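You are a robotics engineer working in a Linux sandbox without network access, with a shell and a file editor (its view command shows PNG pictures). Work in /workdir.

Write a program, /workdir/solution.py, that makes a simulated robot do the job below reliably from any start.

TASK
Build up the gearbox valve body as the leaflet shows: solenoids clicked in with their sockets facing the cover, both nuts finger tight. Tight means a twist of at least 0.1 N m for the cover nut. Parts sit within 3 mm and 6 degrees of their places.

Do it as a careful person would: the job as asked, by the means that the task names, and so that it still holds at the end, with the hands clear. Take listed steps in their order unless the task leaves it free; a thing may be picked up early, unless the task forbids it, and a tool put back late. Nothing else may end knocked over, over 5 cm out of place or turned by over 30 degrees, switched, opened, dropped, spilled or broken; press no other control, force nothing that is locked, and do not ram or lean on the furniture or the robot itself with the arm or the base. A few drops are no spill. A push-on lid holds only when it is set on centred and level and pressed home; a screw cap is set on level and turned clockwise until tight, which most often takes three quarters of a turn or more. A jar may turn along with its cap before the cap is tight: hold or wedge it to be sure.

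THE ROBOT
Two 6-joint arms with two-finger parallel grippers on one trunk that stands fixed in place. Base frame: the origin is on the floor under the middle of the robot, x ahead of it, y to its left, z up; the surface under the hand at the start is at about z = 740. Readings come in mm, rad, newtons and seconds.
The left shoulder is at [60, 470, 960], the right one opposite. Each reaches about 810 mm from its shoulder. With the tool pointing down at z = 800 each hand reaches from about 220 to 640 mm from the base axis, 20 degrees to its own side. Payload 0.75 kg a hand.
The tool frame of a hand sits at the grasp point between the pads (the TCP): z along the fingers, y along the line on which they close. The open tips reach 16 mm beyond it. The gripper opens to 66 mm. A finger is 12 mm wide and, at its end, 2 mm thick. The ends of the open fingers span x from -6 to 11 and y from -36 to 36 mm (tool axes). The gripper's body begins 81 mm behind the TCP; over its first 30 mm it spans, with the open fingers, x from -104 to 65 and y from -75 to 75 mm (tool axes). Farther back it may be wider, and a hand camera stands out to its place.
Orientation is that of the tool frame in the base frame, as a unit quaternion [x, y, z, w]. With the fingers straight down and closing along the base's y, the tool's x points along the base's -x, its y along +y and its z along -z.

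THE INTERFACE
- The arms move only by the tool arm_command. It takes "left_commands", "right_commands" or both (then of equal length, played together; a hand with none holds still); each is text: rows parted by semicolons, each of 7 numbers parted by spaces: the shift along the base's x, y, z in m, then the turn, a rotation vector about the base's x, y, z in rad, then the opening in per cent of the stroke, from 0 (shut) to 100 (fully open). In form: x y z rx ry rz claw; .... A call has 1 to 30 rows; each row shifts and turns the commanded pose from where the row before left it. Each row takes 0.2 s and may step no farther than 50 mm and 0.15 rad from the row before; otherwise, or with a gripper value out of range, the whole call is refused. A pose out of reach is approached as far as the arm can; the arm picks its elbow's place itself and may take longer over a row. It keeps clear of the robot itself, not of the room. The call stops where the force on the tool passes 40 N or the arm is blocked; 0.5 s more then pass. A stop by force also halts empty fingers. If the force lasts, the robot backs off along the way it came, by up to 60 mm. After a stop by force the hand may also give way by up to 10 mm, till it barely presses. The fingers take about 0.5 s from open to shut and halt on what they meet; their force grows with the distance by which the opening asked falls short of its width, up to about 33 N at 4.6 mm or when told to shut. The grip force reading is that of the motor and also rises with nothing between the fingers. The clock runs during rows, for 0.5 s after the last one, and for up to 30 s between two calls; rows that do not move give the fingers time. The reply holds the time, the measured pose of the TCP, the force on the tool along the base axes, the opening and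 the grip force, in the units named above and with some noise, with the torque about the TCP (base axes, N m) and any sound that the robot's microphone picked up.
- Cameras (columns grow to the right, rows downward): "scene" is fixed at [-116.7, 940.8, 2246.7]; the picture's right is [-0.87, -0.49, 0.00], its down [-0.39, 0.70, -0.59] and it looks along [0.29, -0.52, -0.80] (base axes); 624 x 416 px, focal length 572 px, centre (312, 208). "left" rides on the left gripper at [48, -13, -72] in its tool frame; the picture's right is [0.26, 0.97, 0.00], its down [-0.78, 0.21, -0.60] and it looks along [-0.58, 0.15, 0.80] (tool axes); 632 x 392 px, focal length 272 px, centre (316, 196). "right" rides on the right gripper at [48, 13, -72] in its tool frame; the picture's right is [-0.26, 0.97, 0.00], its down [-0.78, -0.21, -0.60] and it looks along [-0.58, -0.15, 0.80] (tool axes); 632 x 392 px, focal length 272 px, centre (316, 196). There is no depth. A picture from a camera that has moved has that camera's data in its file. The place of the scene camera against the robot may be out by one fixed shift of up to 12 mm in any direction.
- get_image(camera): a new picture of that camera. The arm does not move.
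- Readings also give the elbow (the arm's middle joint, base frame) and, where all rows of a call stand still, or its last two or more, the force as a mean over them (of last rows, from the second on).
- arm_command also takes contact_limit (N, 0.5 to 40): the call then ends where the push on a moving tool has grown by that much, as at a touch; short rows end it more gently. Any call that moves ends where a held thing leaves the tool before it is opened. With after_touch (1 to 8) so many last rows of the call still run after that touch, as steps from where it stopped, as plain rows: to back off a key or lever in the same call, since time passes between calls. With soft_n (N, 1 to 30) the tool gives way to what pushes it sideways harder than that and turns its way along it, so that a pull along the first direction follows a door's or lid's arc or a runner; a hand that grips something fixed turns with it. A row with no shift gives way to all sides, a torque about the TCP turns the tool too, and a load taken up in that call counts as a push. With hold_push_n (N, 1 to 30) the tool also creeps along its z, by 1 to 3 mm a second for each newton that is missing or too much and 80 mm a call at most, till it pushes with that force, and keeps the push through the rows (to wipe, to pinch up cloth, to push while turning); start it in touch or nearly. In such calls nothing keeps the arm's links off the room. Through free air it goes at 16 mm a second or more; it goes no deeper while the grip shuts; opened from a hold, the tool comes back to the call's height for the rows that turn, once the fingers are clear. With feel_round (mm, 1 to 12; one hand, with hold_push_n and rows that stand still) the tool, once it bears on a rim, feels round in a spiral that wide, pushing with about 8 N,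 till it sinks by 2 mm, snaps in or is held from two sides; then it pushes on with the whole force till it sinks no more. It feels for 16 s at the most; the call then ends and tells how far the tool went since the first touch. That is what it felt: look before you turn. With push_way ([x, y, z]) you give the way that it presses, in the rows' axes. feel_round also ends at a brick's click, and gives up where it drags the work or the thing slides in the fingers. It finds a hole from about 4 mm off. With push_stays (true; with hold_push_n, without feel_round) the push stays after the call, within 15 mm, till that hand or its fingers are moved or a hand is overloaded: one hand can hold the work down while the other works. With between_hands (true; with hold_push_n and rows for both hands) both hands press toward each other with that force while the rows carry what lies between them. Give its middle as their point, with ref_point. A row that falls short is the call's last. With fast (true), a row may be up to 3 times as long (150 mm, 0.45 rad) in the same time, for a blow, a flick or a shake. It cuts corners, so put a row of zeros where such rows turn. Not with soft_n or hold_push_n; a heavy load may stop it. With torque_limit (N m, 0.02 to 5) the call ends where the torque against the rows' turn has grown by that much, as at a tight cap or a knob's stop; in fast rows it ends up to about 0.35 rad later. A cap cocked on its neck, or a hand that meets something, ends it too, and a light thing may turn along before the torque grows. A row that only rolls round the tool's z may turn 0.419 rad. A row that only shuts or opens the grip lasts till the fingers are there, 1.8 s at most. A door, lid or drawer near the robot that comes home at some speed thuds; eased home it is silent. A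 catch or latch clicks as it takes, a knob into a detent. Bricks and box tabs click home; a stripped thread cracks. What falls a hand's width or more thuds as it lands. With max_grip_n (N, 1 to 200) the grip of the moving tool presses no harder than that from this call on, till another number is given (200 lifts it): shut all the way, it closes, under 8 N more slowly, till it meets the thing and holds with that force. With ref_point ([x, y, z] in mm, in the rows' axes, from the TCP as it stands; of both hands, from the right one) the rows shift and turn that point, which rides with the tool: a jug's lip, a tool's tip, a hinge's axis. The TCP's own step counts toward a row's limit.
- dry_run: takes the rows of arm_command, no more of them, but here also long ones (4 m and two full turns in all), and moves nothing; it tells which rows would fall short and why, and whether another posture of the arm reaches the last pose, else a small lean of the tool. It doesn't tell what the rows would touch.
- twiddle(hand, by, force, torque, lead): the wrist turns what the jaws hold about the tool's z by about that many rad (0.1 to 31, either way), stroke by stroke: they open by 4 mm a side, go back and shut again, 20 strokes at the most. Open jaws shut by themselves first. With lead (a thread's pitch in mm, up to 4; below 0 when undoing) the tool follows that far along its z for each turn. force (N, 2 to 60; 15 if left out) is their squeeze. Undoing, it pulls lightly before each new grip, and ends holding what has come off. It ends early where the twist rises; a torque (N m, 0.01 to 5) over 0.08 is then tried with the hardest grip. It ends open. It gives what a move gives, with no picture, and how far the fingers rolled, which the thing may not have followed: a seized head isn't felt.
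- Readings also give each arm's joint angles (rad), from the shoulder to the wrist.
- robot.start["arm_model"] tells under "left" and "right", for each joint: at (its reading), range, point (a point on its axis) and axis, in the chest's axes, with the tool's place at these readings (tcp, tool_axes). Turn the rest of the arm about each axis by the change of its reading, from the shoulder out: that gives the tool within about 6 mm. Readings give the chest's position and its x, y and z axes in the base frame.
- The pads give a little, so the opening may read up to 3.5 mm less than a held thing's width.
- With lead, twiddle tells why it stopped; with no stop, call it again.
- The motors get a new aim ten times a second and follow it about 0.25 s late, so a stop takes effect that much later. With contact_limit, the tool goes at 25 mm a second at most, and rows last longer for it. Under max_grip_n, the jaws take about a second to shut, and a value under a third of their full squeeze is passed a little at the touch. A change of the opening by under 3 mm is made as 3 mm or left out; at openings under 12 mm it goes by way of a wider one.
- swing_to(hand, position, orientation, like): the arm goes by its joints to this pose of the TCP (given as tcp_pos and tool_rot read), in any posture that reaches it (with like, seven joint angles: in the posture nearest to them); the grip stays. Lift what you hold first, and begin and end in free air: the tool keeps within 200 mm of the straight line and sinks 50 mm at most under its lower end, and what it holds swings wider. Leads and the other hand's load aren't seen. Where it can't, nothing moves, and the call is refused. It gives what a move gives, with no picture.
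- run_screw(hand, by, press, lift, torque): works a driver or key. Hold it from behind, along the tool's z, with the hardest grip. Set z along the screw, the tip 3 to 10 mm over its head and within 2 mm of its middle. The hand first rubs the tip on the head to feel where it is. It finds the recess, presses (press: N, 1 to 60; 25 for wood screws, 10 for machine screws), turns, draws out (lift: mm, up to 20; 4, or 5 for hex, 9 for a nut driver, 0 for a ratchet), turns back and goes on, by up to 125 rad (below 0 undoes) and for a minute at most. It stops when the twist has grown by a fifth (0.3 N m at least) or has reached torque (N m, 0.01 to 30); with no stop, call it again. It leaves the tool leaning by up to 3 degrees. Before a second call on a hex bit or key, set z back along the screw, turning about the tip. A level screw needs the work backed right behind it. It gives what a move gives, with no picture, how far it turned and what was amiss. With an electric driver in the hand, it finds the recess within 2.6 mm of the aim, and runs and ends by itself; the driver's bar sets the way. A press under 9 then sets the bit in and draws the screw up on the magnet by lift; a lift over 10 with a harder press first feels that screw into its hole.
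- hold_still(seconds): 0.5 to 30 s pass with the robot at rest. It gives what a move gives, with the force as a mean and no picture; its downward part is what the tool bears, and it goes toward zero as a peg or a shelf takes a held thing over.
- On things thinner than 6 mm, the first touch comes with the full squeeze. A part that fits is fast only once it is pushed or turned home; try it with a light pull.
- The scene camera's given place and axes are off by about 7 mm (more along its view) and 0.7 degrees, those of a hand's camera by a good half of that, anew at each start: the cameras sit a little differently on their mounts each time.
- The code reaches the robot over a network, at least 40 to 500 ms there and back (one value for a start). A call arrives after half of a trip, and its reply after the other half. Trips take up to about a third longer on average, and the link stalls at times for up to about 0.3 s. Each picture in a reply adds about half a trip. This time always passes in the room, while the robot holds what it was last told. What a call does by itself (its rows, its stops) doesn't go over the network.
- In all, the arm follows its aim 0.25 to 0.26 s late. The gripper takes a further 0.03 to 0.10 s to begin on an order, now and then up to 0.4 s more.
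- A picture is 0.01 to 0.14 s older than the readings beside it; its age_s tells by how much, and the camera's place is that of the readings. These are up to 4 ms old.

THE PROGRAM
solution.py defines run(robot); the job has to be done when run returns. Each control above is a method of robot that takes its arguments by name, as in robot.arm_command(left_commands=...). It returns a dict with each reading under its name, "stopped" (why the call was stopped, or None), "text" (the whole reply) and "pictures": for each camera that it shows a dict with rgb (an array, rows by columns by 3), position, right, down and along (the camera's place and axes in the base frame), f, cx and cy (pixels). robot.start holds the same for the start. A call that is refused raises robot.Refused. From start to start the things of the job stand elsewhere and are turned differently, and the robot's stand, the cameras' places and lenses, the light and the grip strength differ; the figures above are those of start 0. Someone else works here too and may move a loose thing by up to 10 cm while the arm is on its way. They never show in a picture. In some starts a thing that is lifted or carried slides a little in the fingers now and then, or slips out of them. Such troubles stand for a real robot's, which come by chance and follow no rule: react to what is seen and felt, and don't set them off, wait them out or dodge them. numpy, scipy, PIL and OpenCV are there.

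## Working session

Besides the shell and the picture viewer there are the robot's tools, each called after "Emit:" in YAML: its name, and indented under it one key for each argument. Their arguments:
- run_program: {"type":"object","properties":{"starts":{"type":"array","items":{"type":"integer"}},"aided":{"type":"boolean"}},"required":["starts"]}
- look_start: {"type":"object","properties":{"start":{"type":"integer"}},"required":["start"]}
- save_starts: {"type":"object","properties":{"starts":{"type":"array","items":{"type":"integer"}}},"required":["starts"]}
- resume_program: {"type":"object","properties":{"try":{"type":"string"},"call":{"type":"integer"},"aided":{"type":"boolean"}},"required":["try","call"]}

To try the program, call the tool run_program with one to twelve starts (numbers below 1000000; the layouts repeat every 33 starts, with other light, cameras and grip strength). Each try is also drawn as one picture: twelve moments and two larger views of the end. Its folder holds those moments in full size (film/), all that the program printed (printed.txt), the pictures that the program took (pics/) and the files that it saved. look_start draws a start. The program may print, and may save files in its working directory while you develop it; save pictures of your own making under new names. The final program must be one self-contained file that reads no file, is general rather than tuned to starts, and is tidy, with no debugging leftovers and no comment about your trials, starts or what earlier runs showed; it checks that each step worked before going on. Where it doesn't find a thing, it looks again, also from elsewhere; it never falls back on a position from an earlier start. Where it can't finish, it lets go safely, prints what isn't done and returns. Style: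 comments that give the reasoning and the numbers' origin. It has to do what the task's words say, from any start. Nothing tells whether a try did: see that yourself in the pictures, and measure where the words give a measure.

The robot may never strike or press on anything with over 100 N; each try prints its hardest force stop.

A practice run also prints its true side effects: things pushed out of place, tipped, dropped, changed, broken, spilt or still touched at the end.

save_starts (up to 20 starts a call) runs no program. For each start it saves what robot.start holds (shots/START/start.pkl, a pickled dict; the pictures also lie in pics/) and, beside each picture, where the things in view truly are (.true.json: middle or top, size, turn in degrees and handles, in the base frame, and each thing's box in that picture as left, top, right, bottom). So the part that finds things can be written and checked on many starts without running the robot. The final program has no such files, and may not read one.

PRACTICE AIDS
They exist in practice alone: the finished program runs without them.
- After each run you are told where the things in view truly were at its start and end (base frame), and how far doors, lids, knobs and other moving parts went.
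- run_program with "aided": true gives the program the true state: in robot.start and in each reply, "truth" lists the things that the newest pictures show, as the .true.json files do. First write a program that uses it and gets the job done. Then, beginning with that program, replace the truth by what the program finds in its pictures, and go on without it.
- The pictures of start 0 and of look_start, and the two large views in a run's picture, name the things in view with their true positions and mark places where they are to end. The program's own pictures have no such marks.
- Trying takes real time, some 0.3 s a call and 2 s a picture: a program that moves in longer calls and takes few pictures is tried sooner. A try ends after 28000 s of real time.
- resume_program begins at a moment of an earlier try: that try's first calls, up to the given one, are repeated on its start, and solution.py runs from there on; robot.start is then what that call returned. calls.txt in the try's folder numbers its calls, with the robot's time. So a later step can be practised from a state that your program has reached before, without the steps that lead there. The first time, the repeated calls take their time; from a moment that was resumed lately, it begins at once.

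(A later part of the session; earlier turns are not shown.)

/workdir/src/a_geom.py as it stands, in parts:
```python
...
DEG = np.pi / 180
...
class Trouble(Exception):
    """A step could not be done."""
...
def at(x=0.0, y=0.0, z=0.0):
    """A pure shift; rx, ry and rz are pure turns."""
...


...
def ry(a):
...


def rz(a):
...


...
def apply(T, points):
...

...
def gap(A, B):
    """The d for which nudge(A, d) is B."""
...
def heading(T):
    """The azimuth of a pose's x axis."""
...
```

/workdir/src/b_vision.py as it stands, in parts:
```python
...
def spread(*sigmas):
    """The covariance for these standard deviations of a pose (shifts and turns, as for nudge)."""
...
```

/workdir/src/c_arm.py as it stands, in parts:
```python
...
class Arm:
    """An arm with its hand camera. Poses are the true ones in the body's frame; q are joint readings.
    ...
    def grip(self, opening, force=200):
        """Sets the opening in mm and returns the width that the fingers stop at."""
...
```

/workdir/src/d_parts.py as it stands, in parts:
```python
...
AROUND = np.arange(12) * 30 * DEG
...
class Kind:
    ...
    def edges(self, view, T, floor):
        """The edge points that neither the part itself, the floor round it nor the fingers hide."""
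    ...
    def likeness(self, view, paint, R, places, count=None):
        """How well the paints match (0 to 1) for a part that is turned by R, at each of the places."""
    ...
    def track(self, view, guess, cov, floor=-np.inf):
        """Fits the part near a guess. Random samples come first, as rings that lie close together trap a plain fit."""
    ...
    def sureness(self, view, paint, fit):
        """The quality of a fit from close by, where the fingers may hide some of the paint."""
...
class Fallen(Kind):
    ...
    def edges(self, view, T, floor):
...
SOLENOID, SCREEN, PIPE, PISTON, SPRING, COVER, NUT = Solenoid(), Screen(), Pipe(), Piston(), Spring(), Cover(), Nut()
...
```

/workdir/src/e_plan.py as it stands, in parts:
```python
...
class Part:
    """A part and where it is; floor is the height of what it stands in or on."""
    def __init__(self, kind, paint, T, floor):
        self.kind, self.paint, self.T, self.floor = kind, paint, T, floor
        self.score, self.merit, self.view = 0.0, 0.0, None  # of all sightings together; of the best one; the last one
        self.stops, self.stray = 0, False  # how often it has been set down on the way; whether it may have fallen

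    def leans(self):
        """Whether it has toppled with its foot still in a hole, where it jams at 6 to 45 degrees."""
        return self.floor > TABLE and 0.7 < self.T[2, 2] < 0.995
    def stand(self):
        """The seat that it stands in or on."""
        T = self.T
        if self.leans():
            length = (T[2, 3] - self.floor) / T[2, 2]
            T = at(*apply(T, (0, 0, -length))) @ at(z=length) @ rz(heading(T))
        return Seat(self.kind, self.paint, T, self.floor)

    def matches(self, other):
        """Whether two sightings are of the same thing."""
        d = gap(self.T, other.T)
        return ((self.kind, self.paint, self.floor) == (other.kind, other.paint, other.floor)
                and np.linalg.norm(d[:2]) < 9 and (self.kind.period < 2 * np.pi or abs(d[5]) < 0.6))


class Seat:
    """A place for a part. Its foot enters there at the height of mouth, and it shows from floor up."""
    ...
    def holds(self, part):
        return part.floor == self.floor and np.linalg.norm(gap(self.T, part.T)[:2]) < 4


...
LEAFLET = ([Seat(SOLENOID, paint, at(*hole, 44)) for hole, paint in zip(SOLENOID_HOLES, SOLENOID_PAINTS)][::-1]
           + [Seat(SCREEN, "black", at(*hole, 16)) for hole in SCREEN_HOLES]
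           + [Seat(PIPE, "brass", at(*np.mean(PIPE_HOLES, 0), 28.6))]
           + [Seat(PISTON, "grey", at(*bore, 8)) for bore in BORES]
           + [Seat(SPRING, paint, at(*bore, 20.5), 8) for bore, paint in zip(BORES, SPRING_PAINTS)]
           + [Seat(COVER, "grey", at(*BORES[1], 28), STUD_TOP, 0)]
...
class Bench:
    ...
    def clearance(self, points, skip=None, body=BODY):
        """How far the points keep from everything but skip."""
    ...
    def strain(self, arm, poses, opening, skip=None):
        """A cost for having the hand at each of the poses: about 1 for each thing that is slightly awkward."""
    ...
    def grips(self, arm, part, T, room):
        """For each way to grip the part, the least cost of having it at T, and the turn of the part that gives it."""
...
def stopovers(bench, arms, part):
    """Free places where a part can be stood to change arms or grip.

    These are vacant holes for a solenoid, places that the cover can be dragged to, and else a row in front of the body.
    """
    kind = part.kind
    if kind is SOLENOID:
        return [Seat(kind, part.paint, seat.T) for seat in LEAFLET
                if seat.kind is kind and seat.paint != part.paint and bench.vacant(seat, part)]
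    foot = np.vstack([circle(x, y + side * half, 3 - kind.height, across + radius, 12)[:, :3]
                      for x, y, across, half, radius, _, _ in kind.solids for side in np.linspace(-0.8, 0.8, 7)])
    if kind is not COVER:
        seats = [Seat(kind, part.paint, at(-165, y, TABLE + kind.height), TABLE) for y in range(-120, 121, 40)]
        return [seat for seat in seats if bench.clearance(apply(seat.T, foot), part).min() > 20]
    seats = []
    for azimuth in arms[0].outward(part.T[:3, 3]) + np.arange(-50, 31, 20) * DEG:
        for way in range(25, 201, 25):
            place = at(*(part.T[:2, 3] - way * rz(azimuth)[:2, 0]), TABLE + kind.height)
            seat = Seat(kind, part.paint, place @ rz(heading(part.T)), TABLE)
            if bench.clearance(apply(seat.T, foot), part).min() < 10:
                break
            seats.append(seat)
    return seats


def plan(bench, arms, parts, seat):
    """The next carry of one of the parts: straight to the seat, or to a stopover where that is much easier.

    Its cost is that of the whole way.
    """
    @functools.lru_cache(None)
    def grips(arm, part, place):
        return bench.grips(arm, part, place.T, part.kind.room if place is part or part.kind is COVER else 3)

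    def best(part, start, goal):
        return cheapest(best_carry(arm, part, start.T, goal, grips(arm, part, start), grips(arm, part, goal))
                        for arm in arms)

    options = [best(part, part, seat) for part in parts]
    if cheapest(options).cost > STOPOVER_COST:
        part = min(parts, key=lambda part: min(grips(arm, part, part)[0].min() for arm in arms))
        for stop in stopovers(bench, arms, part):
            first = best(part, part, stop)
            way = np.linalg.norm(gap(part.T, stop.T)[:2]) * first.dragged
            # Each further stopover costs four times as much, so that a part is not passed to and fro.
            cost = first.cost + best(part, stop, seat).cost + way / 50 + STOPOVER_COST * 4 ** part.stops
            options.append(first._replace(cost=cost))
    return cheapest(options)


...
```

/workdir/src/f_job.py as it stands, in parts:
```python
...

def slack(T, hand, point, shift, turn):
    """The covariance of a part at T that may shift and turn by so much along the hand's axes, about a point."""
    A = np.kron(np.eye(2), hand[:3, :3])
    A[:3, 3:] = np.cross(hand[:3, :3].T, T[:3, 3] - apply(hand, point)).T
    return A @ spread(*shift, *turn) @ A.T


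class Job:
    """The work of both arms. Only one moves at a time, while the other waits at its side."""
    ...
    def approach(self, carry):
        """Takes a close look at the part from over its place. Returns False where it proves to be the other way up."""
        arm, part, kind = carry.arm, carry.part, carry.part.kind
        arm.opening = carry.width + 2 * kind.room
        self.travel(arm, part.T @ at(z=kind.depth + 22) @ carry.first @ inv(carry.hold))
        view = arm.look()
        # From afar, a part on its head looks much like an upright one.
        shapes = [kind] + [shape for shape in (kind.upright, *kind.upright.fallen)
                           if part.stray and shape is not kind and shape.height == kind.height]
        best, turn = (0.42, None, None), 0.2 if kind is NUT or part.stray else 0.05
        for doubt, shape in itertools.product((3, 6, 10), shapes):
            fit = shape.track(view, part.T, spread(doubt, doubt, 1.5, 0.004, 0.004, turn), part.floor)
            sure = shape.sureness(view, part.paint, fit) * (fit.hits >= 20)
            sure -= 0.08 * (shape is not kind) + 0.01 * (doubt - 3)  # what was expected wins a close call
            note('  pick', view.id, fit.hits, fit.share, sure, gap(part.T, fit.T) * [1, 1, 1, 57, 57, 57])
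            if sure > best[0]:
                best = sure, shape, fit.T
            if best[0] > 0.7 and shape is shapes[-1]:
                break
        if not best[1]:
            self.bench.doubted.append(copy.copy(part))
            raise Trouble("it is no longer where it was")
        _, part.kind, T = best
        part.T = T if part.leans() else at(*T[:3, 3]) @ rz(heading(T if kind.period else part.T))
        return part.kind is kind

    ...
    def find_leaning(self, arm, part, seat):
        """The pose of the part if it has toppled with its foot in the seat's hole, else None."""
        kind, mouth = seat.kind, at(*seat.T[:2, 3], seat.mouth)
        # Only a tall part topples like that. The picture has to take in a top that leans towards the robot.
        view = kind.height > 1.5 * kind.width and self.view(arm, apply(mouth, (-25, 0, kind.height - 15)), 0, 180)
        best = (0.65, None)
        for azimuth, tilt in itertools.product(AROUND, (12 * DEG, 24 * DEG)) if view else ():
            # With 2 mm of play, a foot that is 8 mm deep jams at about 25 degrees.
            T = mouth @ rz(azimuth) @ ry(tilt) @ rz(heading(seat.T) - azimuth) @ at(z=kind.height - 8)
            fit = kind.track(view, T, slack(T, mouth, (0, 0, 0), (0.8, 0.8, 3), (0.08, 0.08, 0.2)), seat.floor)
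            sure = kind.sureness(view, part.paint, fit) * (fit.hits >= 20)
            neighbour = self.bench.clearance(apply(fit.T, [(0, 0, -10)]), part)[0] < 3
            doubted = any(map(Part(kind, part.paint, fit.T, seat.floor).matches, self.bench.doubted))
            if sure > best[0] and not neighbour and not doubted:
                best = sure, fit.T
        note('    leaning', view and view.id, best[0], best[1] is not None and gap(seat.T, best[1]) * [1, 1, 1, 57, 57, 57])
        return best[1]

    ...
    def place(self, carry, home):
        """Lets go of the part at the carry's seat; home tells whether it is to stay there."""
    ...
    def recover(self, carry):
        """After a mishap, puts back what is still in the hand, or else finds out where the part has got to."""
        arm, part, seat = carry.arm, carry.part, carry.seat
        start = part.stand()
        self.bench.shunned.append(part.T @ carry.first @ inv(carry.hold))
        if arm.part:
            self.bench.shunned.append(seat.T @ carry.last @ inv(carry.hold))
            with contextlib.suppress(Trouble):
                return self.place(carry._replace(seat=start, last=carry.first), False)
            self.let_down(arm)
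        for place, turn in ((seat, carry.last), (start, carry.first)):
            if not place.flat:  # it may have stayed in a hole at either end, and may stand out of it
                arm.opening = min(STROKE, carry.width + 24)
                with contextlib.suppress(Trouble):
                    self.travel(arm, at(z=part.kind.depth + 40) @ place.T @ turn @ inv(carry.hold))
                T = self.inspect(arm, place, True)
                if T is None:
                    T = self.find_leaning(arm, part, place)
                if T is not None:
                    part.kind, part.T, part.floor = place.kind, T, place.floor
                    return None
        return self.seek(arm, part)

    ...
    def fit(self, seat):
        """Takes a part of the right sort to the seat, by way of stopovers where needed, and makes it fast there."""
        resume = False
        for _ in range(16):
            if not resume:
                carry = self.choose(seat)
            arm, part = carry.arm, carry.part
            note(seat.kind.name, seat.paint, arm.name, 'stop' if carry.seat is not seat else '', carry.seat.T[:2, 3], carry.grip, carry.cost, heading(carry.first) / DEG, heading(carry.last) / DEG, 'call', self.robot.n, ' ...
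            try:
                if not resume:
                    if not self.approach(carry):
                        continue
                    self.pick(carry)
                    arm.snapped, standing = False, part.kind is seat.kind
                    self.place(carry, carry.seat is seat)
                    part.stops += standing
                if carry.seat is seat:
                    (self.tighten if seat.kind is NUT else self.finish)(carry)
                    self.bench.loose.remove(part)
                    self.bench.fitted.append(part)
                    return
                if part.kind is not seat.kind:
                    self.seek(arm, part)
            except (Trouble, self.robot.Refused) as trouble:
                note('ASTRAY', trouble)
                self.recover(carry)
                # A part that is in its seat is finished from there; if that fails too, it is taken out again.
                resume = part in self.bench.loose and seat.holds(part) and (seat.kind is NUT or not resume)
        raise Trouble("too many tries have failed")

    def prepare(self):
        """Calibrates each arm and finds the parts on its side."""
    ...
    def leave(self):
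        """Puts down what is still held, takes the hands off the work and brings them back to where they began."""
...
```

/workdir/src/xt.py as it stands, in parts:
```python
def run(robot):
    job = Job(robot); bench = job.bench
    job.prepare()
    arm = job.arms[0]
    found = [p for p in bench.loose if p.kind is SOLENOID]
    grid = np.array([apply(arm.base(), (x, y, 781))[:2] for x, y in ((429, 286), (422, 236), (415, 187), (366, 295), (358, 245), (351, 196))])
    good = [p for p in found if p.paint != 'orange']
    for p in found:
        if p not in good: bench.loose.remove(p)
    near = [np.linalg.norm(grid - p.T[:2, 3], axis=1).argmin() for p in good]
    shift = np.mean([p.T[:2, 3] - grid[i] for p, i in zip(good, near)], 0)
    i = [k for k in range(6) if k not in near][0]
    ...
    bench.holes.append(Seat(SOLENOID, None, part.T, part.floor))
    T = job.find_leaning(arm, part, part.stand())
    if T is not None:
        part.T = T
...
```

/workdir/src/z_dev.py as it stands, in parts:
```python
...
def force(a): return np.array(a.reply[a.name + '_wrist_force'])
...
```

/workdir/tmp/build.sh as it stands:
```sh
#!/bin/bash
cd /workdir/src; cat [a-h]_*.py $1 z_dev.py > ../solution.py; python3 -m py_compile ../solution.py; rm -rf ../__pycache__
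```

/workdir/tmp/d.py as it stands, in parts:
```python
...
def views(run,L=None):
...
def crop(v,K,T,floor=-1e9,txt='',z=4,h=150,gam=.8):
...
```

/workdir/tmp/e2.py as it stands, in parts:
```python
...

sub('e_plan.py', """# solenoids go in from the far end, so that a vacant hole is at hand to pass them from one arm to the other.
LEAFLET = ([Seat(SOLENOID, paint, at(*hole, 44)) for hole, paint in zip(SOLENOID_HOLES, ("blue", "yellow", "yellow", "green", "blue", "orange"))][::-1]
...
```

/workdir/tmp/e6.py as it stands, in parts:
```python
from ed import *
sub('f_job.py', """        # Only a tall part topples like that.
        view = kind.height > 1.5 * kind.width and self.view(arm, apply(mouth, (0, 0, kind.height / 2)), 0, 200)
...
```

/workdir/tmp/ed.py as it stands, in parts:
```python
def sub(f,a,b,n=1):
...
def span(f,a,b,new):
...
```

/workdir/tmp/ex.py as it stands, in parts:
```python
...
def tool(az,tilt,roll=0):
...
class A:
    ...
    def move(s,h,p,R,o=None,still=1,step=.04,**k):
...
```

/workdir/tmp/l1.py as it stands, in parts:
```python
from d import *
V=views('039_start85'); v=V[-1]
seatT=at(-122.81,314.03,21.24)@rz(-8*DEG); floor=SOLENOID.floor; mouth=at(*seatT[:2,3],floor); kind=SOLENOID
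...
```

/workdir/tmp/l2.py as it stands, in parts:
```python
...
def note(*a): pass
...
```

```bash
cd /workdir/tmp; cat > e7.py <<'EOF'
from ed import *
sub('e_plan.py', """whether it may have fallen

    def leans""", """whether it may have fallen
        self.hole = None  # the seat in which it was found after a mishap

    def leans""")
span('e_plan.py', """        T = self.T
        if self.leans():""", """
    def matches""", """        return self.hole if self.leans() else Seat(self.kind, self.paint, self.T, self.floor)
""")
sub('e_plan.py', """    These are vacant holes for a solenoid, places that the cover can be dragged to, and else a row in front of the body.
    \"\"\"
    kind = part.kind
""", """    These are its own hole for a part that leans in it, vacant holes for a solenoid, places that the cover can be
    dragged to, and else a row in front of the body.
    \"\"\"
    kind = part.kind
    if part.leans():
        return [part.hole]
""")
sub('f_job.py', "part.kind, part.T, part.floor = place.kind, T, place.floor", "part.kind, part.T, part.floor, part.hole = place.kind, T, place.floor, place")
sub('xt.py', """    T = job.find_leaning(arm, part, part.stand())
""", """    part.hole = part.stand()
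    T = job.find_leaning(arm, part, part.hole)
""")
sub('xt.py', """        try:
""", """        note('plan', plan(bench, job.arms, [part], LEAFLET[0]).cost, bench.grips(arm, part, T, 6)[0].reshape(9, -1)[:, :4])
        if plan(bench, job.arms, [part], LEAFLET[0]).cost > 80: return
        try:
""")
EOF
python3 e7.py; cd ..; tmp/build.sh xt.py
```

```text
(no output)
```

Emit:
resume_program:
  try: "037_start85"
  call: 83

```text
start 85: the program ran to its end; ended at 364 s after 125 calls; force stops 0; side effects: none; picture: runs/041_start85/film.png
truly, at the start (base frame, mm): accumulator piston middle [602.0, -217.0, 752.0], turned -113.0 degrees; coil spring middle [468.0, -286.0, 762.0], turned -72.0 degrees; accumulator piston middle [586.0, -296.0, 752.0], turned -121.0 degrees; coil spring middle [484.0, -334.0, 762.0], turned -72.0 degrees; accumulator piston middle [562.0, -371.0, 752.0], turned -112.0 degrees; coil spring middle [453.0, -239.0, 762.0], turned -72.0 degrees; oil screen middle [400.0, -240.0, 766.0], turned -72.0 degrees; oil screen middle [413.0, -278.0, 766.0], turned -72.0 degrees; feed pipe middle [434.0, -342.0, 772.0], turned -72.0 degrees; accumulator cover middle [613.0, 314.0, 755.0], turned -57.0 degrees; shift solenoid middle [429.0, 286.0, 781.0], turned -98.0 degrees; shift solenoid middle [422.0, 236.0, 781.0], turned -98.0 degrees; shift solenoid middle [415.0, 187.0, 781.0], turned -98.0 degrees; shift solenoid middle [366.0, 295.0, 781.0], turned -98.0 degrees; shift solenoid middle [358.0, 245.0, 781.0], turned -98.0 degrees; shift solenoid middle [351.0, 196.0, 781.0], turned -98.0 degrees
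truly, at the end (base frame, mm): accumulator piston middle [602.0, -217.0, 752.0], turned -113.0 degrees; coil spring middle [468.0, -286.0, 762.0], turned -72.0 degrees; accumulator piston middle [586.0, -296.0, 752.0], turned -121.0 degrees; coil spring middle [484.0, -334.0, 762.0], turned -72.0 degrees; accumulator piston middle [562.0, -371.0, 752.0], turned -112.0 degrees; coil spring middle [453.0, -239.0, 762.0], turned -72.0 degrees; oil screen middle [400.0, -240.0, 766.0], turned -72.0 degrees; oil screen middle [413.0, -278.0, 766.0], turned -72.0 degrees; feed pipe middle [434.0, -342.0, 772.0], turned -72.0 degrees; accumulator cover middle [613.0, 314.0, 755.0], turned -57.0 degrees; shift solenoid middle [429.0, 286.0, 781.0], turned -98.0 degrees; shift solenoid middle [422.0, 236.0, 781.0], turned -98.0 degrees; shift solenoid middle [415.0, 187.0, 781.0], turned -98.0 degrees; shift solenoid middle [352.0, 296.0, 792.0], turned -94.0 degrees; shift solenoid middle [358.0, 245.0, 781.0], turned -98.0 degrees; shift solenoid middle [351.0, 196.0, 781.0], turned -98.0 degrees
not found
```

```bash
cd /workdir/tmp; tail -3 ../runs/041_start85/notes.txt | cut -c1-200; sed -i "s/039_start85/041_start85/" l1.py; python3 l1.py; cat ../src/b_vision.py | sed -n 1,130p
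```

```text
grid [np.int64(0), np.int64(1), np.int64(2), np.int64(4), np.int64(5)] [ 3.74 -0.59] [-122.71  314.4    21.3 ]
    leaning 122 0.65 False
cpu 75.06
[  0.63 180.    12.    38.     0.63] [-22.47   2.24   9.02  -2.28 -21.54   2.18]
[  0.63 150.    12.    36.     0.63] [-22.65   2.28   9.62  -2.52 -21.68   2.39]
[  0.62 120.    12.    38.     0.62] [-22.72   2.32   9.8   -2.5  -21.17   2.72]
[  0.62 150.    24.    48.     0.62] [-28.58   2.95   9.54  -3.38 -27.76   2.85]
[  0.59 180.    24.    46.     0.59] [-28.42   3.33   9.64  -3.71 -27.66   3.41]
[  0.5 210.   12.   29.    0.5] [-22.86   2.25  10.29  -0.24 -21.01 -21.32]


# ---------------------------------------------------------------- fitting outlines to pictures

class View:
    """A picture together with the pose of its camera (x right, y down, z along), and the hand's pose and opening."""

    def __init__(self, rgb, f, centre, T, tool, width):
        self.rgb, self.f, self.centre, self.T = rgb.astype(np.float32), f, np.array(centre) - 0.5, T
        self.tool, self.width, self.masks = tool, width, {}

    def project(self, points):
        d = (points - self.T[:3, 3]) @ self.T[:3, :3]
        return self.centre + self.f * d[..., :2] / np.maximum(d[..., 2:], 1.0)

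    def shows(self, uv):
        return ((uv > 2) & (uv < np.array(self.rgb.shape[1::-1]) - 3)).all(-1)

    def plan(self, image, z, corner, size, step):
        """The image as seen from above, taken to lie at height z; rows run along x and columns along y."""
        x, y = np.meshgrid(*(c + np.arange(0, s, step) for c, s in zip(corner, size)), indexing="ij")
        return sample(image, self.project(np.stack([x, y, np.full_like(x, z)], -1)))


def sample(image, uv):
    """The image's values at a grid of pixels; not a number outside the picture."""
    uv = uv.astype(np.float32)
    return cv2.remap(image, uv[..., 0], uv[..., 1], cv2.INTER_LINEAR, borderValue=(np.nan,) * 4)


def circle(x, y, z, radius, count):
    """Edge points as rows of place and direction. Seen from above, outlines run anticlockwise round the dark side."""
    a = np.arange(count) * 2 * np.pi / count
    c, s, o = np.cos(a), np.sin(a), np.zeros(count)
    return np.stack([x + radius * c, y + radius * s, z + o, -s, c, o], 1)


def line(a, b, count):
    """Edge points from a to b, as for circle."""
    a, b = np.array(a, float), np.array(b, float)
    return np.c_[a + np.outer((np.arange(count) + 0.5) / count, b - a), np.tile(unit(b - a), (count, 1))]


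def backwards(edges):
    return edges * [1, 1, 1, -1, -1, -1]


def edge_normals(view, T, edges):
    """Places of the edge points, their pixels, and the picture's normals towards the brighter side."""
    places = apply(T, edges[:, :3])
    uv = view.project(places)
    along = unit(view.project(places + 0.1 * edges[:, 3:] @ T[:3, :3].T) - uv)
    return places, uv, along[:, ::-1] * [-1, 1]


def find_edges(image, uv, normal, reach):
    """The offset of the best edge along each normal, to a fraction of a pixel; its slope; the level behind it.

    In a grey image only rising edges count, in a colour image any change does.
    """
    s = np.arange(-reach - 3, reach + 3.01, 0.5)
    rays = uv[:, None] + normal[:, None] * s[:, None]
    profile = sum(sample(image, rays + k * (normal[:, ::-1] * [1, -1])[:, None]) for k in (-1, 0, 1)) / 3
    slope, peaks = np.zeros_like(profile), np.zeros(profile.shape[:2])
    slope[:, 2:-2] = np.nan_to_num(profile[:, 4:] - profile[:, :-4] + profile[:, 3:-1] - profile[:, 1:-3]) / 3
    if image.ndim == 3:
        slope, profile = np.linalg.norm(slope, axis=2), profile[..., 0]
    peaks[:, 1:-1] = slope[:, 1:-1] * (slope[:, 1:-1] >= np.maximum(slope[:, 2:], slope[:, :-2]))
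    peaks[:, abs(s) > reach] = 0
    i, j = np.arange(len(uv)), np.clip((peaks * np.exp(-0.5 * (s / reach) ** 2)).argmax(1), 1, len(s) - 2)
    a, b, c = slope[i, j - 1], peaks[i, j], slope[i, j + 1]
    offset = s[j] + 0.25 * np.clip((a - c) / (a - 2 * b + c - 1e-9), -1, 1)
    return offset, b, np.nan_to_num(profile[i, np.minimum(j + 6, len(s) - 1)])


def spread(*sigmas):
    """The covariance for these standard deviations of a pose (shifts and turns, as for nudge)."""
    return np.diag(np.square(sigmas))


class Fit:
    """The pose T of a thing, from moving its outline onto the edges in a picture.

    outline(T) gives the edge points that show, in the thing's frame, good(slope, level) tells which measured edges
    count, and cov how far the pose may be off the guess. reaches are the ever shorter ways (pixels) over which edges
    are sought. hits is the number of points that end within a pixel of an edge, share their part of those in view.
    """

    def __init__(self, view, image, outline, good, guess, cov, reaches, start=None):
        prior = np.linalg.inv(cov)
        self.T, self.cov, self.hits, self.share = guess if start is None else start, cov, 0, 0.0
        for reach in reaches:
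            edges = outline(self.T)
            if len(edges) < 6:
                self.hits, self.share = 0, 0.0
                return
            _, uv, normal = edge_normals(view, self.T, edges)
            offset, slope, level = find_edges(image, uv, normal, reach)
            shown = view.shows(uv)
            ok = good(slope, level) & shown
            target, normal = (uv + normal * offset[:, None])[ok], normal[ok]
            for _ in range(4):
                places = apply(self.T, edges[ok, :3])
                d = apply(inv(view.T), places)
                miss = ((target - view.project(places)) * normal).sum(1)
                g = (np.c_[normal, -(normal * d[:, :2]).sum(1) / d[:, 2]] * view.f / d[:, 2:]) @ view.T[:3, :3].T
                J = np.c_[g, np.cross(places - self.T[:3, 3], g)]
                # Neighbouring points share their errors, so each counts as if it were good to one pixel only.
                weighted = J / (1 + (miss * 4 / reach) ** 2)[:, None]
                self.cov = np.linalg.inv(weighted.T @ J + prior)
                self.T = nudge(self.T, self.cov @ (weighted.T @ miss - prior @ gap(guess, self.T)))
            self.hits = int((abs(miss) < 1).sum())
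            self.share = self.hits / max(shown.sum(), 20)


def body_lines():
    """The body's outline and its five printed Z-shaped channels, each 2.8 mm wide."""
    (x0, x1), y = BODY_X, BODY_Y
    edges = [line((x1, y - 12, 0), (x1, 12 - y, 0), 40), line((x0, 12 - y, 0), (x0, y - 12, 0), 40),
             line((x0 + 12, y, 0), (x1 - 12, y, 0), 24), line((x1 - 12, -y, 0), (x0 + 12, -y, 0), 24)]
    for (_, y), bend in zip(SOLENOID_HOLES, (20, 13, 6, 20, 13)):
        for a, b in (((29, y), (bend + 3, y)), ((bend, y + 3), (bend, y + 15)), ((bend - 3, y + 18), (-2, y + 18))):
            middle = line((*a, 0), (*b, 0), int(np.hypot(*np.subtract(a, b)) / 3))
            side = np.c_[1.39 * np.cross(middle[:, 3:], [0, 0, 1]), np.zeros((len(middle), 3))]
            edges += [middle + side, backwards(middle - side)]
    return np.vstack(edges)


BODY_LINES = body_lines()
BODY_RIMS = np.vstack([circle(x, y, 0, r, int(8 + 1.5 * r)) for x, y, r in HOLES])
```

View /workdir/tmp/a.png

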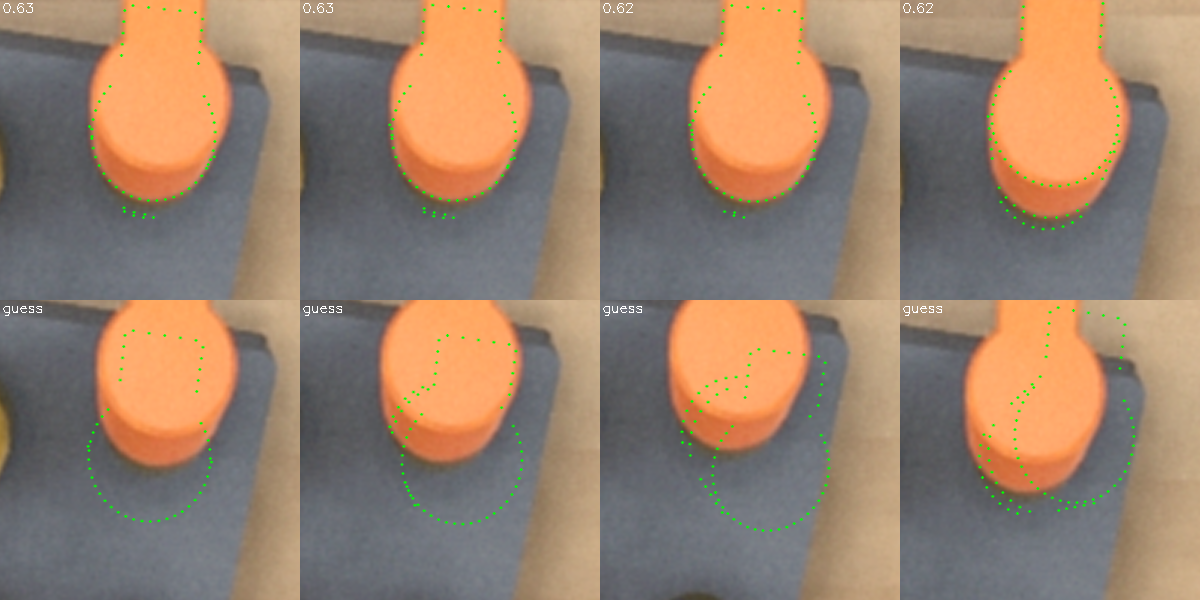

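```bash
cd /workdir/tmp; cat > l1.py <<'EOF'
from d import *
ims=[]
for run in ('039','040','041'):
    v=[v for v in views(run+'_start85') if v.id==122][0]
    seatT=at(-122.81,314.03,21.24)@rz(-8*DEG); floor=SOLENOID.floor; mouth=at(*seatT[:2,3],floor); kind=SOLENOID
    res=[]
    for az,tilt in itertools.product(AROUND,(14*DEG,26*DEG)):
        T = mouth @ rz(az) @ ry(tilt) @ rz(heading(seatT) - az) @ at(z=kind.height - 8)
        fit = kind.track(v, T, slack(T, mouth, (0, 0, 0), (1.5, 1.5, 4), (0.1, 0.1, 0.2)), floor)
        s=kind.sureness(v,'orange',fit); like=kind.likeness(v,'orange',fit.T[:3,:3],fit.T[None,:3,3])[0]
        res.append((fit.share*like,az/DEG,tilt/DEG,fit.hits,fit.share,fit.T,T))
    res.sort(key=lambda r:-r[0])
    for r in res[:5]: print(run,np.round(r[:5],2),gap(seatT,r[5])*[1,1,1,57,57,57])
    ims.append(np.hstack([crop(v,kind,r[5],floor,'%.2f'%r[0],z=2.4) for r in res[:4]]))
cv2.imwrite('a.png',np.vstack(ims)[...,::-1])
EOF
python3 l1.py
```

```text
039 [  0.68 210.    14.    42.     0.68] [-20.14   1.68   8.48  -0.92 -17.4    0.3 ]
039 [  0.64 150.    14.    37.     0.64] [-20.34   1.73   9.36  -2.73 -17.11  12.12]
039 [  0.63 240.    14.    38.     0.63] [-20.38   1.71   9.66  -0.39 -17.1   -9.19]
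039 [  0.63 120.    14.    37.     0.63] [-20.44   1.76   9.93  -2.29 -17.02  11.47]
039 [  0.62 180.    14.    41.     0.62] [-20.25   1.75   8.98   0.89 -17.83 -17.19]
040 [  0.72 120.    14.    55.     0.72] [-28.79   4.34  11.57  -6.31 -26.07   6.77]
040 [  0.72 180.    14.    56.     0.72] [-28.92   2.44   9.62  -1.94 -27.54   1.88]
040 [  0.71 150.    14.    54.     0.71] [-28.77   4.24  11.15  -6.08 -26.31   6.5 ]
040 [  0.71 180.    26.    55.     0.71] [-28.89   2.38   9.06  -1.84 -27.89   1.64]
040 [  0.66 150.    26.    50.     0.66] [-28.71   3.17  10.55  -3.72 -26.69   3.86]
041 [  0.67 180.    14.    53.     0.69] [-28.87   2.43   9.65  -1.92 -28.11   1.15]
041 [  0.66 120.    14.    38.     0.66] [-23.01   2.32  10.69  -2.72 -20.75   2.52]
041 [  0.65 180.    26.    53.     0.68] [-28.81   2.44   9.2   -1.75 -28.33   1.24]
041 [  0.65 210.    14.    34.     0.65] [-22.95   2.25  10.52  -1.94 -21.94   2.2 ]
041 [  0.64 150.    26.    50.     0.64] [-28.62   4.44  10.93  -6.46 -26.8    6.64]
```

View /workdir/tmp/a.png

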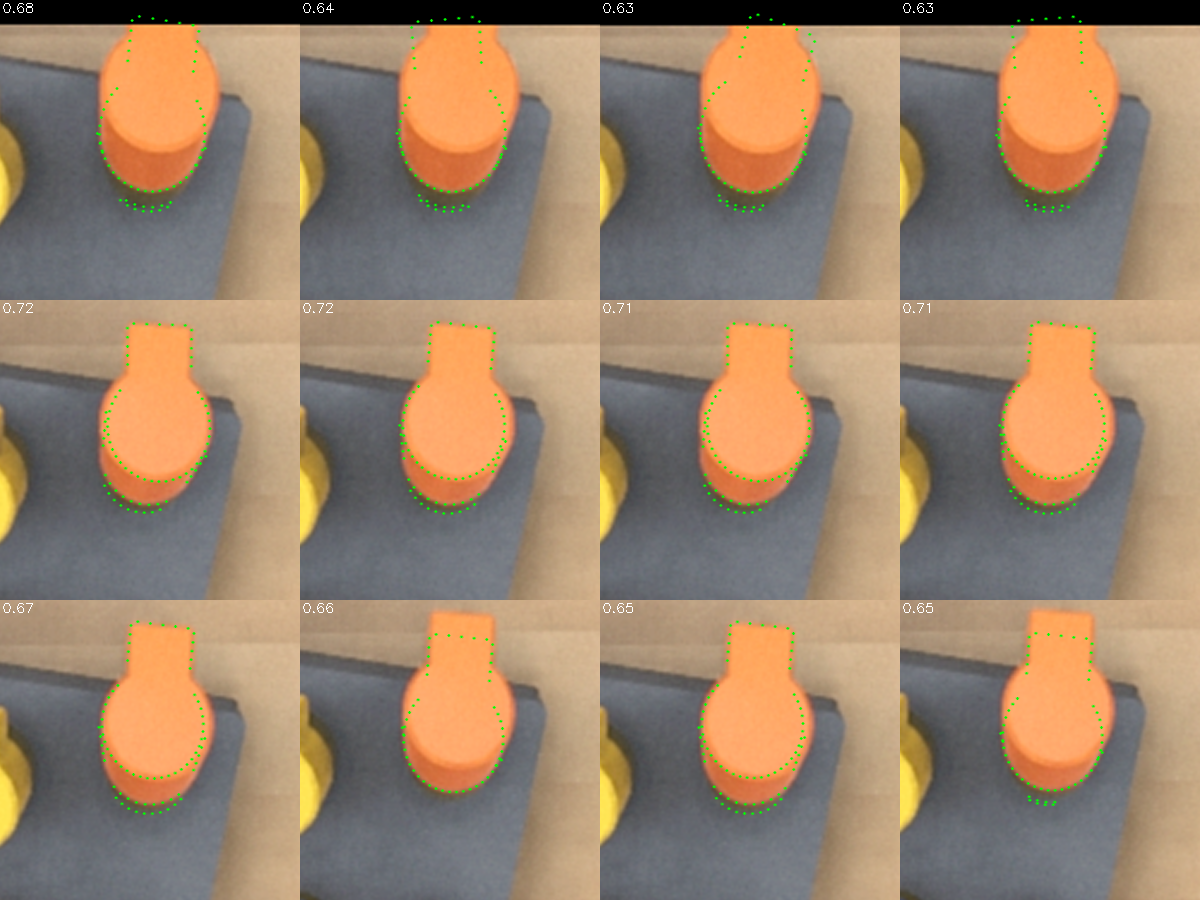

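```bash
cd /workdir/tmp; cat > e8.py <<'EOF'
from ed import *
slack = '''def slack(T, hand, point, shift, turn):
    """The covariance of a part at T that may shift and turn by so much along the hand's axes, about a point."""
    A = np.kron(np.eye(2), hand[:3, :3])
    A[:3, 3:] = np.cross(hand[:3, :3].T, T[:3, 3] - apply(hand, point)).T
    return A @ spread(*shift, *turn) @ A.T


'''
sub('f_job.py', slack, '')
sub('b_vision.py', 'class Fit:', '''def slack(T, frame, point, shift, turn):
    """The covariance of a thing at T that may shift and turn by so much along a frame's axes, about a point in it."""
    A = np.kron(np.eye(2), frame[:3, :3])
    A[:3, 3:] = np.cross(frame[:3, :3].T, T[:3, 3] - apply(frame, point)).T
    return A @ spread(*shift, *turn) @ A.T


class Fit:''')
sub('e_plan.py', '''    def matches(self, other):''', '''    def leeway(self, aside, turn):
        """The covariance of its pose if its top may be so far to the side, and turned by so much."""
        if self.leans():
            return self.hole.play(self.T, aside / self.kind.height)
        return spread(aside, aside, 1.5, 0.004, 0.004, turn)

    def matches(self, other):''')
sub('e_plan.py', '''        return part.floor == self.floor and np.linalg.norm(gap(self.T, part.T)[:2]) < 4
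''', '''        return part.floor == self.floor and np.linalg.norm(gap(self.T, part.T)[:2]) < 4 and not part.leans()

    def play(self, T, lean):
        """The covariance of a part at T that leans in this hole, give or take an angle; it pivots at the mouth."""
        return slack(T, np.eye(4), (*self.T[:2, 3], self.mouth), (1.5, 1.5, 4), (lean, lean, 0.2))
''')
sub('f_job.py', "spread(doubt, doubt, 1.5, 0.004, 0.004, turn), part.floor)", "part.leeway(doubt, turn), part.floor)")
span('f_job.py', "        best = (0.65, None)\n", "        note('    leaning'", '''        best = (20, None)
        for azimuth, tilt in itertools.product(AROUND, (14 * DEG, 26 * DEG)) if view else ():
            # With 2 mm of play, a foot that is 8 mm deep jams at about 25 degrees.
            T = mouth @ rz(azimuth) @ ry(tilt) @ rz(heading(seat.T) - azimuth) @ at(z=kind.height - 8)
            fit = kind.track(view, T, seat.play(T, 0.1), seat.floor)
            likeness = kind.likeness(view, part.paint, fit.T[:3, :3], fit.T[None, :3, 3])[0]
            neighbour = self.bench.clearance(apply(fit.T, [(0, 0, -10)]), part)[0] < 3
            doubted = any(map(Part(kind, part.paint, fit.T, seat.floor).matches, self.bench.doubted))
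            # Seen end on, one ring passes for another; the true pose explains the most edges.
            if fit.share * likeness > 0.5 and fit.hits * likeness > best[0] and not neighbour and not doubted:
                best = fit.hits * likeness, fit.T
''')
EOF
python3 e8.py; cd ..; tmp/build.sh xt.py
```

```text
(no output)
```

Emit:
resume_program:
  try: "037_start85"
  call: 83

```text
start 85: the program ran to its end; ended at 363 s after 122 calls; force stops 0; side effects: none; picture: runs/042_start85/film.png
truly, at the start (base frame, mm): accumulator piston middle [602.0, -217.0, 752.0], turned -113.0 degrees; coil spring middle [468.0, -286.0, 762.0], turned -72.0 degrees; accumulator piston middle [586.0, -296.0, 752.0], turned -121.0 degrees; coil spring middle [484.0, -334.0, 762.0], turned -72.0 degrees; accumulator piston middle [562.0, -371.0, 752.0], turned -112.0 degrees; coil spring middle [453.0, -239.0, 762.0], turned -72.0 degrees; oil screen middle [400.0, -240.0, 766.0], turned -72.0 degrees; oil screen middle [413.0, -278.0, 766.0], turned -72.0 degrees; feed pipe middle [434.0, -342.0, 772.0], turned -72.0 degrees; accumulator cover middle [613.0, 314.0, 755.0], turned -57.0 degrees; shift solenoid middle [429.0, 286.0, 781.0], turned -98.0 degrees; shift solenoid middle [422.0, 236.0, 781.0], turned -98.0 degrees; shift solenoid middle [415.0, 187.0, 781.0], turned -98.0 degrees; shift solenoid middle [366.0, 295.0, 781.0], turned -98.0 degrees; shift solenoid middle [358.0, 245.0, 781.0], turned -98.0 degrees; shift solenoid middle [351.0, 196.0, 781.0], turned -98.0 degrees
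truly, at the end (base frame, mm): accumulator piston middle [602.0, -217.0, 752.0], turned -113.0 degrees; accumulator piston middle [586.0, -296.0, 752.0], turned -121.0 degrees; accumulator piston middle [562.0, -371.0, 752.0], turned -112.0 degrees; coil spring middle [453.0, -239.0, 762.0], turned -72.0 degrees; oil screen middle [400.0, -240.0, 766.0], turned -72.0 degrees; oil screen middle [413.0, -278.0, 766.0], turned -72.0 degrees; accumulator cover middle [613.0, 314.0, 755.0], turned -57.0 degrees; shift solenoid middle [429.0, 286.0, 781.0], turned -98.0 degrees; shift solenoid middle [422.0, 236.0, 781.0], turned -98.0 degrees; shift solenoid middle [352.0, 296.0, 792.0], turned -94.0 degrees; shift solenoid middle [358.0, 245.0, 781.0], turned -98.0 degrees; shift solenoid middle [351.0, 196.0, 781.0], turned -98.0 degrees; cover nut middle [706.0, -278.0, 746.0], turned -62.0 degrees; cover nut middle [653.0, -335.0, 746.0], turned -118.0 degrees; solenoid holder middle [395.0, 240.0, 755.0], turned -98.0 degrees; spring holder middle [445.0, -294.0, 749.0], turned -72.0 degrees
```

```bash
cd /workdir/tmp; tail -14 ../runs/042_start85/notes.txt | cut -c1-200
```

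```text
right 8 [  0.     4.26   1.5  -15.9  -23.43  -4.83  -2.68  -0.01   1.52   3.67   5.74  -5.17  -7.62  53.7    2.3    4.47]
search right [('pis', 'gre', 0, 1.74, True), ('nut', 'bra', 0, 1.72, True), ('pis', 'gre', 0, 1.65, True), ('scr', 'bla', 0, 1.6, True), ('pip', 'bra', 0, 1.43, True), ('scr', 'bla', 0, 1.32, True), (
grid [np.int64(0), np.int64(1), np.int64(2), np.int64(4), np.int64(5)] [ 3.81 -0.53] [-122.65  314.33   21.17]
    leaning 122 54.0 [-29.05   2.09   9.5   -1.6  -27.58   1.78]
plan inf [[3.34 4.08 3.87  inf]
 [3.4  3.97 3.63  inf]
 [3.47 3.87 3.43  inf]
 [3.54 3.78 3.25  inf]
 [3.61 3.69 3.09 2.3 ]
 [3.69 3.62 2.96 2.22]
 [3.77 3.55 2.85 2.16]
 [3.86 3.5  2.76 2.11]
 [3.95 3.46 2.68 2.08]]
cpu 77.67
```

```bash
cd /workdir/tmp; cat > e9.py <<'EOF'
from ed import *
sub('e_plan.py', """    These are its own hole for a part that leans in it, vacant holes for a solenoid, places that the cover can be
    dragged to, and else a row in front of the body.
    \"\"\"
    kind = part.kind
    if part.leans():
        return [part.hole]
""", """    These are vacant holes for a solenoid, places that the cover can be dragged to, and else a row in front of the body.
    \"\"\"
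    kind = part.kind
""")
sub('e_plan.py', "    options = [best(part, part, seat) for part in parts]\n", "    options = [best(part, part, part.hole if part.leans() else seat) for part in parts]\n")
sub('e_plan.py', "    Its cost is that of the whole way.\n", "    Its cost is that of the whole way. A part that leans in a hole is first stood up in it.\n")
sub('f_job.py', "arm.snapped, standing = False, part.kind is seat.kind\n", "arm.snapped, standing = False, part.kind is seat.kind and not part.leans()\n")
EOF
python3 e9.py; cd ..; tmp/build.sh xt.py
```

```text
(no output)
```

Emit:
resume_program:
  try: "037_start85"
  call: 83

```text
start 85: the program ran to its end; ended at 497 s after 226 calls; force stops 0; side effects: none; picture: runs/043_start85/film.png
truly, at the start (base frame, mm): accumulator piston middle [602.0, -217.0, 752.0], turned -113.0 degrees; coil spring middle [468.0, -286.0, 762.0], turned -72.0 degrees; accumulator piston middle [586.0, -296.0, 752.0], turned -121.0 degrees; coil spring middle [484.0, -334.0, 762.0], turned -72.0 degrees; accumulator piston middle [562.0, -371.0, 752.0], turned -112.0 degrees; coil spring middle [453.0, -239.0, 762.0], turned -72.0 degrees; oil screen middle [400.0, -240.0, 766.0], turned -72.0 degrees; oil screen middle [413.0, -278.0, 766.0], turned -72.0 degrees; feed pipe middle [434.0, -342.0, 772.0], turned -72.0 degrees; accumulator cover middle [613.0, 314.0, 755.0], turned -57.0 degrees; shift solenoid middle [429.0, 286.0, 781.0], turned -98.0 degrees; shift solenoid middle [422.0, 236.0, 781.0], turned -98.0 degrees; shift solenoid middle [415.0, 187.0, 781.0], turned -98.0 degrees; shift solenoid middle [366.0, 295.0, 781.0], turned -98.0 degrees; shift solenoid middle [358.0, 245.0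, 781.0], turned -98.0 degrees; shift solenoid middle [351.0, 196.0, 781.0], turned -98.0 degrees
truly, at the end (base frame, mm): accumulator piston middle [602.0, -217.0, 752.0], turned -113.0 degrees; coil spring middle [468.0, -286.0, 762.0], turned -72.0 degrees; accumulator piston middle [586.0, -296.0, 752.0], turned -121.0 degrees; coil spring middle [484.0, -334.0, 762.0], turned -72.0 degrees; accumulator piston middle [562.0, -371.0, 752.0], turned -112.0 degrees; coil spring middle [453.0, -239.0, 762.0], turned -72.0 degrees; oil screen middle [400.0, -240.0, 766.0], turned -72.0 degrees; oil screen middle [413.0, -278.0, 766.0], turned -72.0 degrees; feed pipe middle [434.0, -342.0, 772.0], turned -72.0 degrees; accumulator cover middle [613.0, 314.0, 755.0], turned -57.0 degrees; shift solenoid middle [429.0, 286.0, 781.0], turned -98.0 degrees; shift solenoid middle [422.0, 236.0, 781.0], turned -98.0 degrees; shift solenoid middle [415.0, 187.0, 781.0], turned -98.0 degrees; shift solenoid middle [537.0, -125.0, 803.0], turned -90.0 degrees; shift solenoid middle [358.0, 245.0, 781.0], turned -98.0 degrees; shift solenoid middle [351.0, 196.0, 781.0], turned -98.0 degrees
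fitted
```

```bash
cd /workdir/tmp; sed -n '/^grid/,$p' ../runs/043_start85/notes.txt | cut -c1-190 | head -70
```

```text
grid [np.int64(0), np.int64(1), np.int64(2), np.int64(4), np.int64(5)] [ 3.81 -0.68] [-122.71  314.2    21.23]
    leaning 122 55.0 [-28.84   2.23   9.    -1.95 -27.85   1.42]
plan 3.75 [[3.57 4.23 3.88  inf]
 [3.63 4.12 3.65  inf]
 [3.7  4.02 3.45  inf]
 [3.77 3.92 3.28  inf]
 [3.85 3.84 3.14  inf]
 [3.93 3.77 3.01 2.23]
 [4.02 3.7  2.91 2.18]
 [4.11 3.65 2.83 2.15]
 [4.2  3.61 2.76 2.12]]
solenoid orange left stop [-122.71  314.2 ] [10. 10.  0.  0.] 3.75 0.0 0.0 call 122  
  pick 124 67 0.69 0.69 [-2.04  0.36  0.92 -1.35 -0.66  1.47]
  pick 124 73 0.74 0.71 [-1.96  0.64  0.89 -2.03 -0.64  1.59]
    at [-0.32 -0.03 -0.6  -0.01 -0.12  0.09]
    width 26.4 [-0.22 -0.14 -0.5  -0.01 -0.01  0.09]
      slide 0.0 12.0 0.0 [-1.01  2.31  9.44] [-0.2 -0.5 -4.6]
      slide 9.44 17.88 0.0 [-1.51  1.87 15.96] [-0.4 -0.4 -3.5]
    body 17 0.61 [-0.71 -0.48 -0.43 -0.08 -0.04 -0.02]
    hold 135 97 0.8 [ 0.01 -0.01  0.85 -0.    0.22 -0.97] 99 0.81 [-0.12  0.08  1.16  0.    0.24 -1.14]
    over 0 [ 0.48 -0.71 -0.69 -0.17 -0.01 -0.07] 336.5
    inside [ 5.17 -0.48  0.09 -0.16 -1.04 -0.3 ] [-2.   2.3 16.5]
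    hold 141 68 0.53 [-0.74  0.    0.11 -0.04  1.23  0.8 ] 97 0.72 [-1.01 -0.08  0.07 -0.27  4.72  0.77]
    foot [ 1.92 -0.32  0.33] 0.09
    body 33 0.66 [-0.94 -0.67 -0.47 -0.08  0.02  0.04]
    hold 143 104 0.75 [-0.23 -0.03  0.01 -0.17  1.1   0.28] 104 0.75 [-0.26 -0.04  0.04 -0.16  1.17  0.34]
    over 0 [-0.11  0.83 -0.09  0.21 -0.02 -0.1 ] 317.74
    inside [ 4.18 -1.07 -0.81 -0.09 -1.18 -0.37] [-2.3  2.8 17.2]
    hold 149 77 0.55 [ 0.18 -0.06 -0.54  0.05  1.46  0.52] 116 0.79 [-0.87 -0.09 -0.03 -0.18  4.62  0.96]
    foot [ 1.03 -0.86 -0.41] -0.81
    body 48 0.83 [-1.14 -0.97 -0.29 -0.09 -0.01  0.02]
    hold 151 114 0.78 [-0.04 -0.03  0.01 -0.07  0.16  0.07] 114 0.78 [-0.05 -0.03  0.01 -0.07  0.17  0.08]
    over 1.2 [ 0.7  -0.16  0.81 -0.04 -0.3   0.01] 302.8
    inside [ 4.16  0.43 -0.61 -0.12 -1.24 -0.11] [-4.2  3.2 19.2]
    hold 155 91 0.61 [ 0.12 -0.04 -0.64 -0.08  2.33  0.43] 131 0.86 [-0.94 -0.   -0.03  0.    4.95  0.52]
    foot [ 1.17  1.41 -0.08] -0.61
    body 53 0.91 [-0.83 -0.5  -0.63 -0.13  0.04 -0.01]
    hold 157 121 0.79 [-0.06 -0.02 -0.07  0.05  0.25  0.  ] 121 0.79 [-0.05 -0.02 -0.08  0.05  0.26  0.01]
    over 1.2 [ 0.2   0.16  0.49 -0.03  0.03  0.17] 288.01
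    inside [ 0.24 -0.45 -7.47 -0.1   0.02  0.04] [ 0.8 -0.8  0.7]
    hold 161 109 0.72 [-0.01 -0.05 -0.06  0.06 -0.13  0.07] 109 0.72 [ 0.   -0.05 -0.08  0.05 -0.15  0.08]
    foot [-0.83 -0.81 -7.41] -7.47
      slide 15.36 3.36 0.0 [ 0.24 -0.41  3.79] [ 0.5 -0.3 -0.4]
      slide 3.79 0.0 0.0 [0.25 0.01 0.98] [-1.3 -0.7  2.6]
    down [ 0.25  0.01  0.98 -0.1  -0.12 -0.03] [-1.3 -0.7  2.6]
    press 4.0 [ 0.35  0.01  0.88 -0.08 -0.12 -0.14] [-1.  -1.   8.4] 26.5
solenoid orange left stop [49.9 21. ] [ 5. 40.  0.  0.] 22.93 0.0 0.0 call 167  
  pick 169 73 0.72 0.72 [ 0.22 -0.03  0.79 -0.01  0.05 -0.56]
    at [-0.09  0.58 -0.5  -0.37  0.15  0.6 ]
    width 26.4 [-0.38  0.28 -0.59 -0.18  0.14  0.07]
      slide 0.0 12.0 0.0 [-1.91 -0.58  9.26] [ 1.3 -1.1 -5.5]
      slide 9.26 21.26 0.0 [-1.72  1.06 18.11] [ 0.7 -0.7 -4.5]
      slide 18.11 26.98 0.0 [-2.32  1.82 24.25] [ 0.4 -1.5 -4.4]
      slide 24.25 26.98 0.0 [-2.42  1.82 24.25] [ 0.5 -1.1 -4.4]
      slide 24.25 26.98 5.0 [-1.62  1.51 27.06] [-0.3 -1.  -4.6]
    body 102 0.94 [-0.03 -1.14 -1.01 -0.01 -0.07 -0.09]
    hold 183 129 0.78 [ 0.25  0.16  0.26  0.07 -2.17 -0.76] 129 0.78 [ 0.29  0.18  0.21  0.05 -2.28 -0.86]
    over 0 [-0.03  0.64 -1.89 -0.36 -0.45 -0.2 ] 601.49
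    inside [-1.06  0.31 -8.43 -0.51 -0.31 -0.12] [-2.5  3.3  0.5]
    hold 189 108 0.66 [-0.01 -0.03 -0.12  0.02 -0.07  0.27] 110 0.67 [ 0.   -0.05 -0.16  0.02 -0.07  0.38]
    foot [-0.7  -0.15 -8.3 ] -8.43
      slide 13.67 1.67 0.0 [ 0.46 -0.57  3.47] [-1.9 -0.6  1.1]
      slide 3.47 0.0 0.0 [-0.24  0.03 -1.03] [ 3.6 -5.6  1.1]
    down [-0.24  0.03 -1.03 -0.68 -0.27 -0.08] [ 3.6 -5.6  1.1]
    press 4.0 [-0.34 -0.06 -1.24 -0.42 -0.51 -0.12] [ 2.9 -5.5  7.2] 26.4
solenoid orange right  [  49.9 -105. ] [15. 35.  0.  0.] 5.93 0.0 0.0 call 195  
  pick 198 61 0.69 0.69 [-0.88  0.53 -0.53  0.04 -0.01 -3.1 ]
  pick 198 61 0.69 0.66 [-0.91  0.53 -0.5   0.04 -0.01 -3.09]
  pick 198 64 0.71 0.64 [-0.91  0.53 -0.5   0.04 -0.02 -3.12]
    at [-0.23  0.41  1.09  0.05 -0.11  0.01]
```

```bash
cd /workdir; cat > src/xu.py <<'EOF'
def run(robot):
    job = Job(robot); bench = job.bench
    job.prepare()
    rng = np.random.default_rng(int(abs(robot.start['left_tcp_pos'][0]) * 10))
    todo = {}
    slide = Arm.slide
    def fumble(arm, T, start, end, point, most):
        way = 'out' if end > start else 'in'
        if todo.get('way') != way: return slide(arm, T, start, end, point, most)
        todo.clear(); part = arm.part; kind = part.kind
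        mouth = part.floor if way == 'out' else (8 if kind is SPRING else 0)
        foot = apply(arm.tool(), arm.foot())[2]
        slide(arm, arm.tool(), 0, mouth - rng.uniform(2, 6) - foot, point, 20)
        p = np.r_[point[:2], mouth]
        for _ in range(50):
            az = rng.uniform(0, 6.28); R = at(*p) @ rz(az) @ ry(rng.uniform(14, 24) * DEG) @ rz(-az) @ at(*-p)
            if bench.strain(arm, [R @ arm.tool()], kind.width + 14, part)[0] < 12: break
        else: R = np.eye(4)
        arm.move(R @ arm.tool(), 8)
        note('FUMBLE', kind.name, way, az / DEG, gap(np.eye(4), R)[3:] * 57, force(arm))
        arm.part = None; arm.grip(kind.width + 14); arm.move(at(*(40 * R[:3, 2])) @ arm.tool(), 8)
        raise Trouble('fumbled')
    Arm.slide = fumble
    for i in (0, 2, 5, 6, 7):
        seat = LEAFLET[i]; todo['way'] = 'out' if rng.random() < 0.6 else 'in'
        try:
            job.fit(seat); print(seat.kind.name, seat.paint, 'ok')
        except Trouble as t: print(seat.kind.name, seat.paint, t); note('FAILED', t); break
    job.leave()
EOF
tmp/build.sh xu.py
```

```text
(no output)
```

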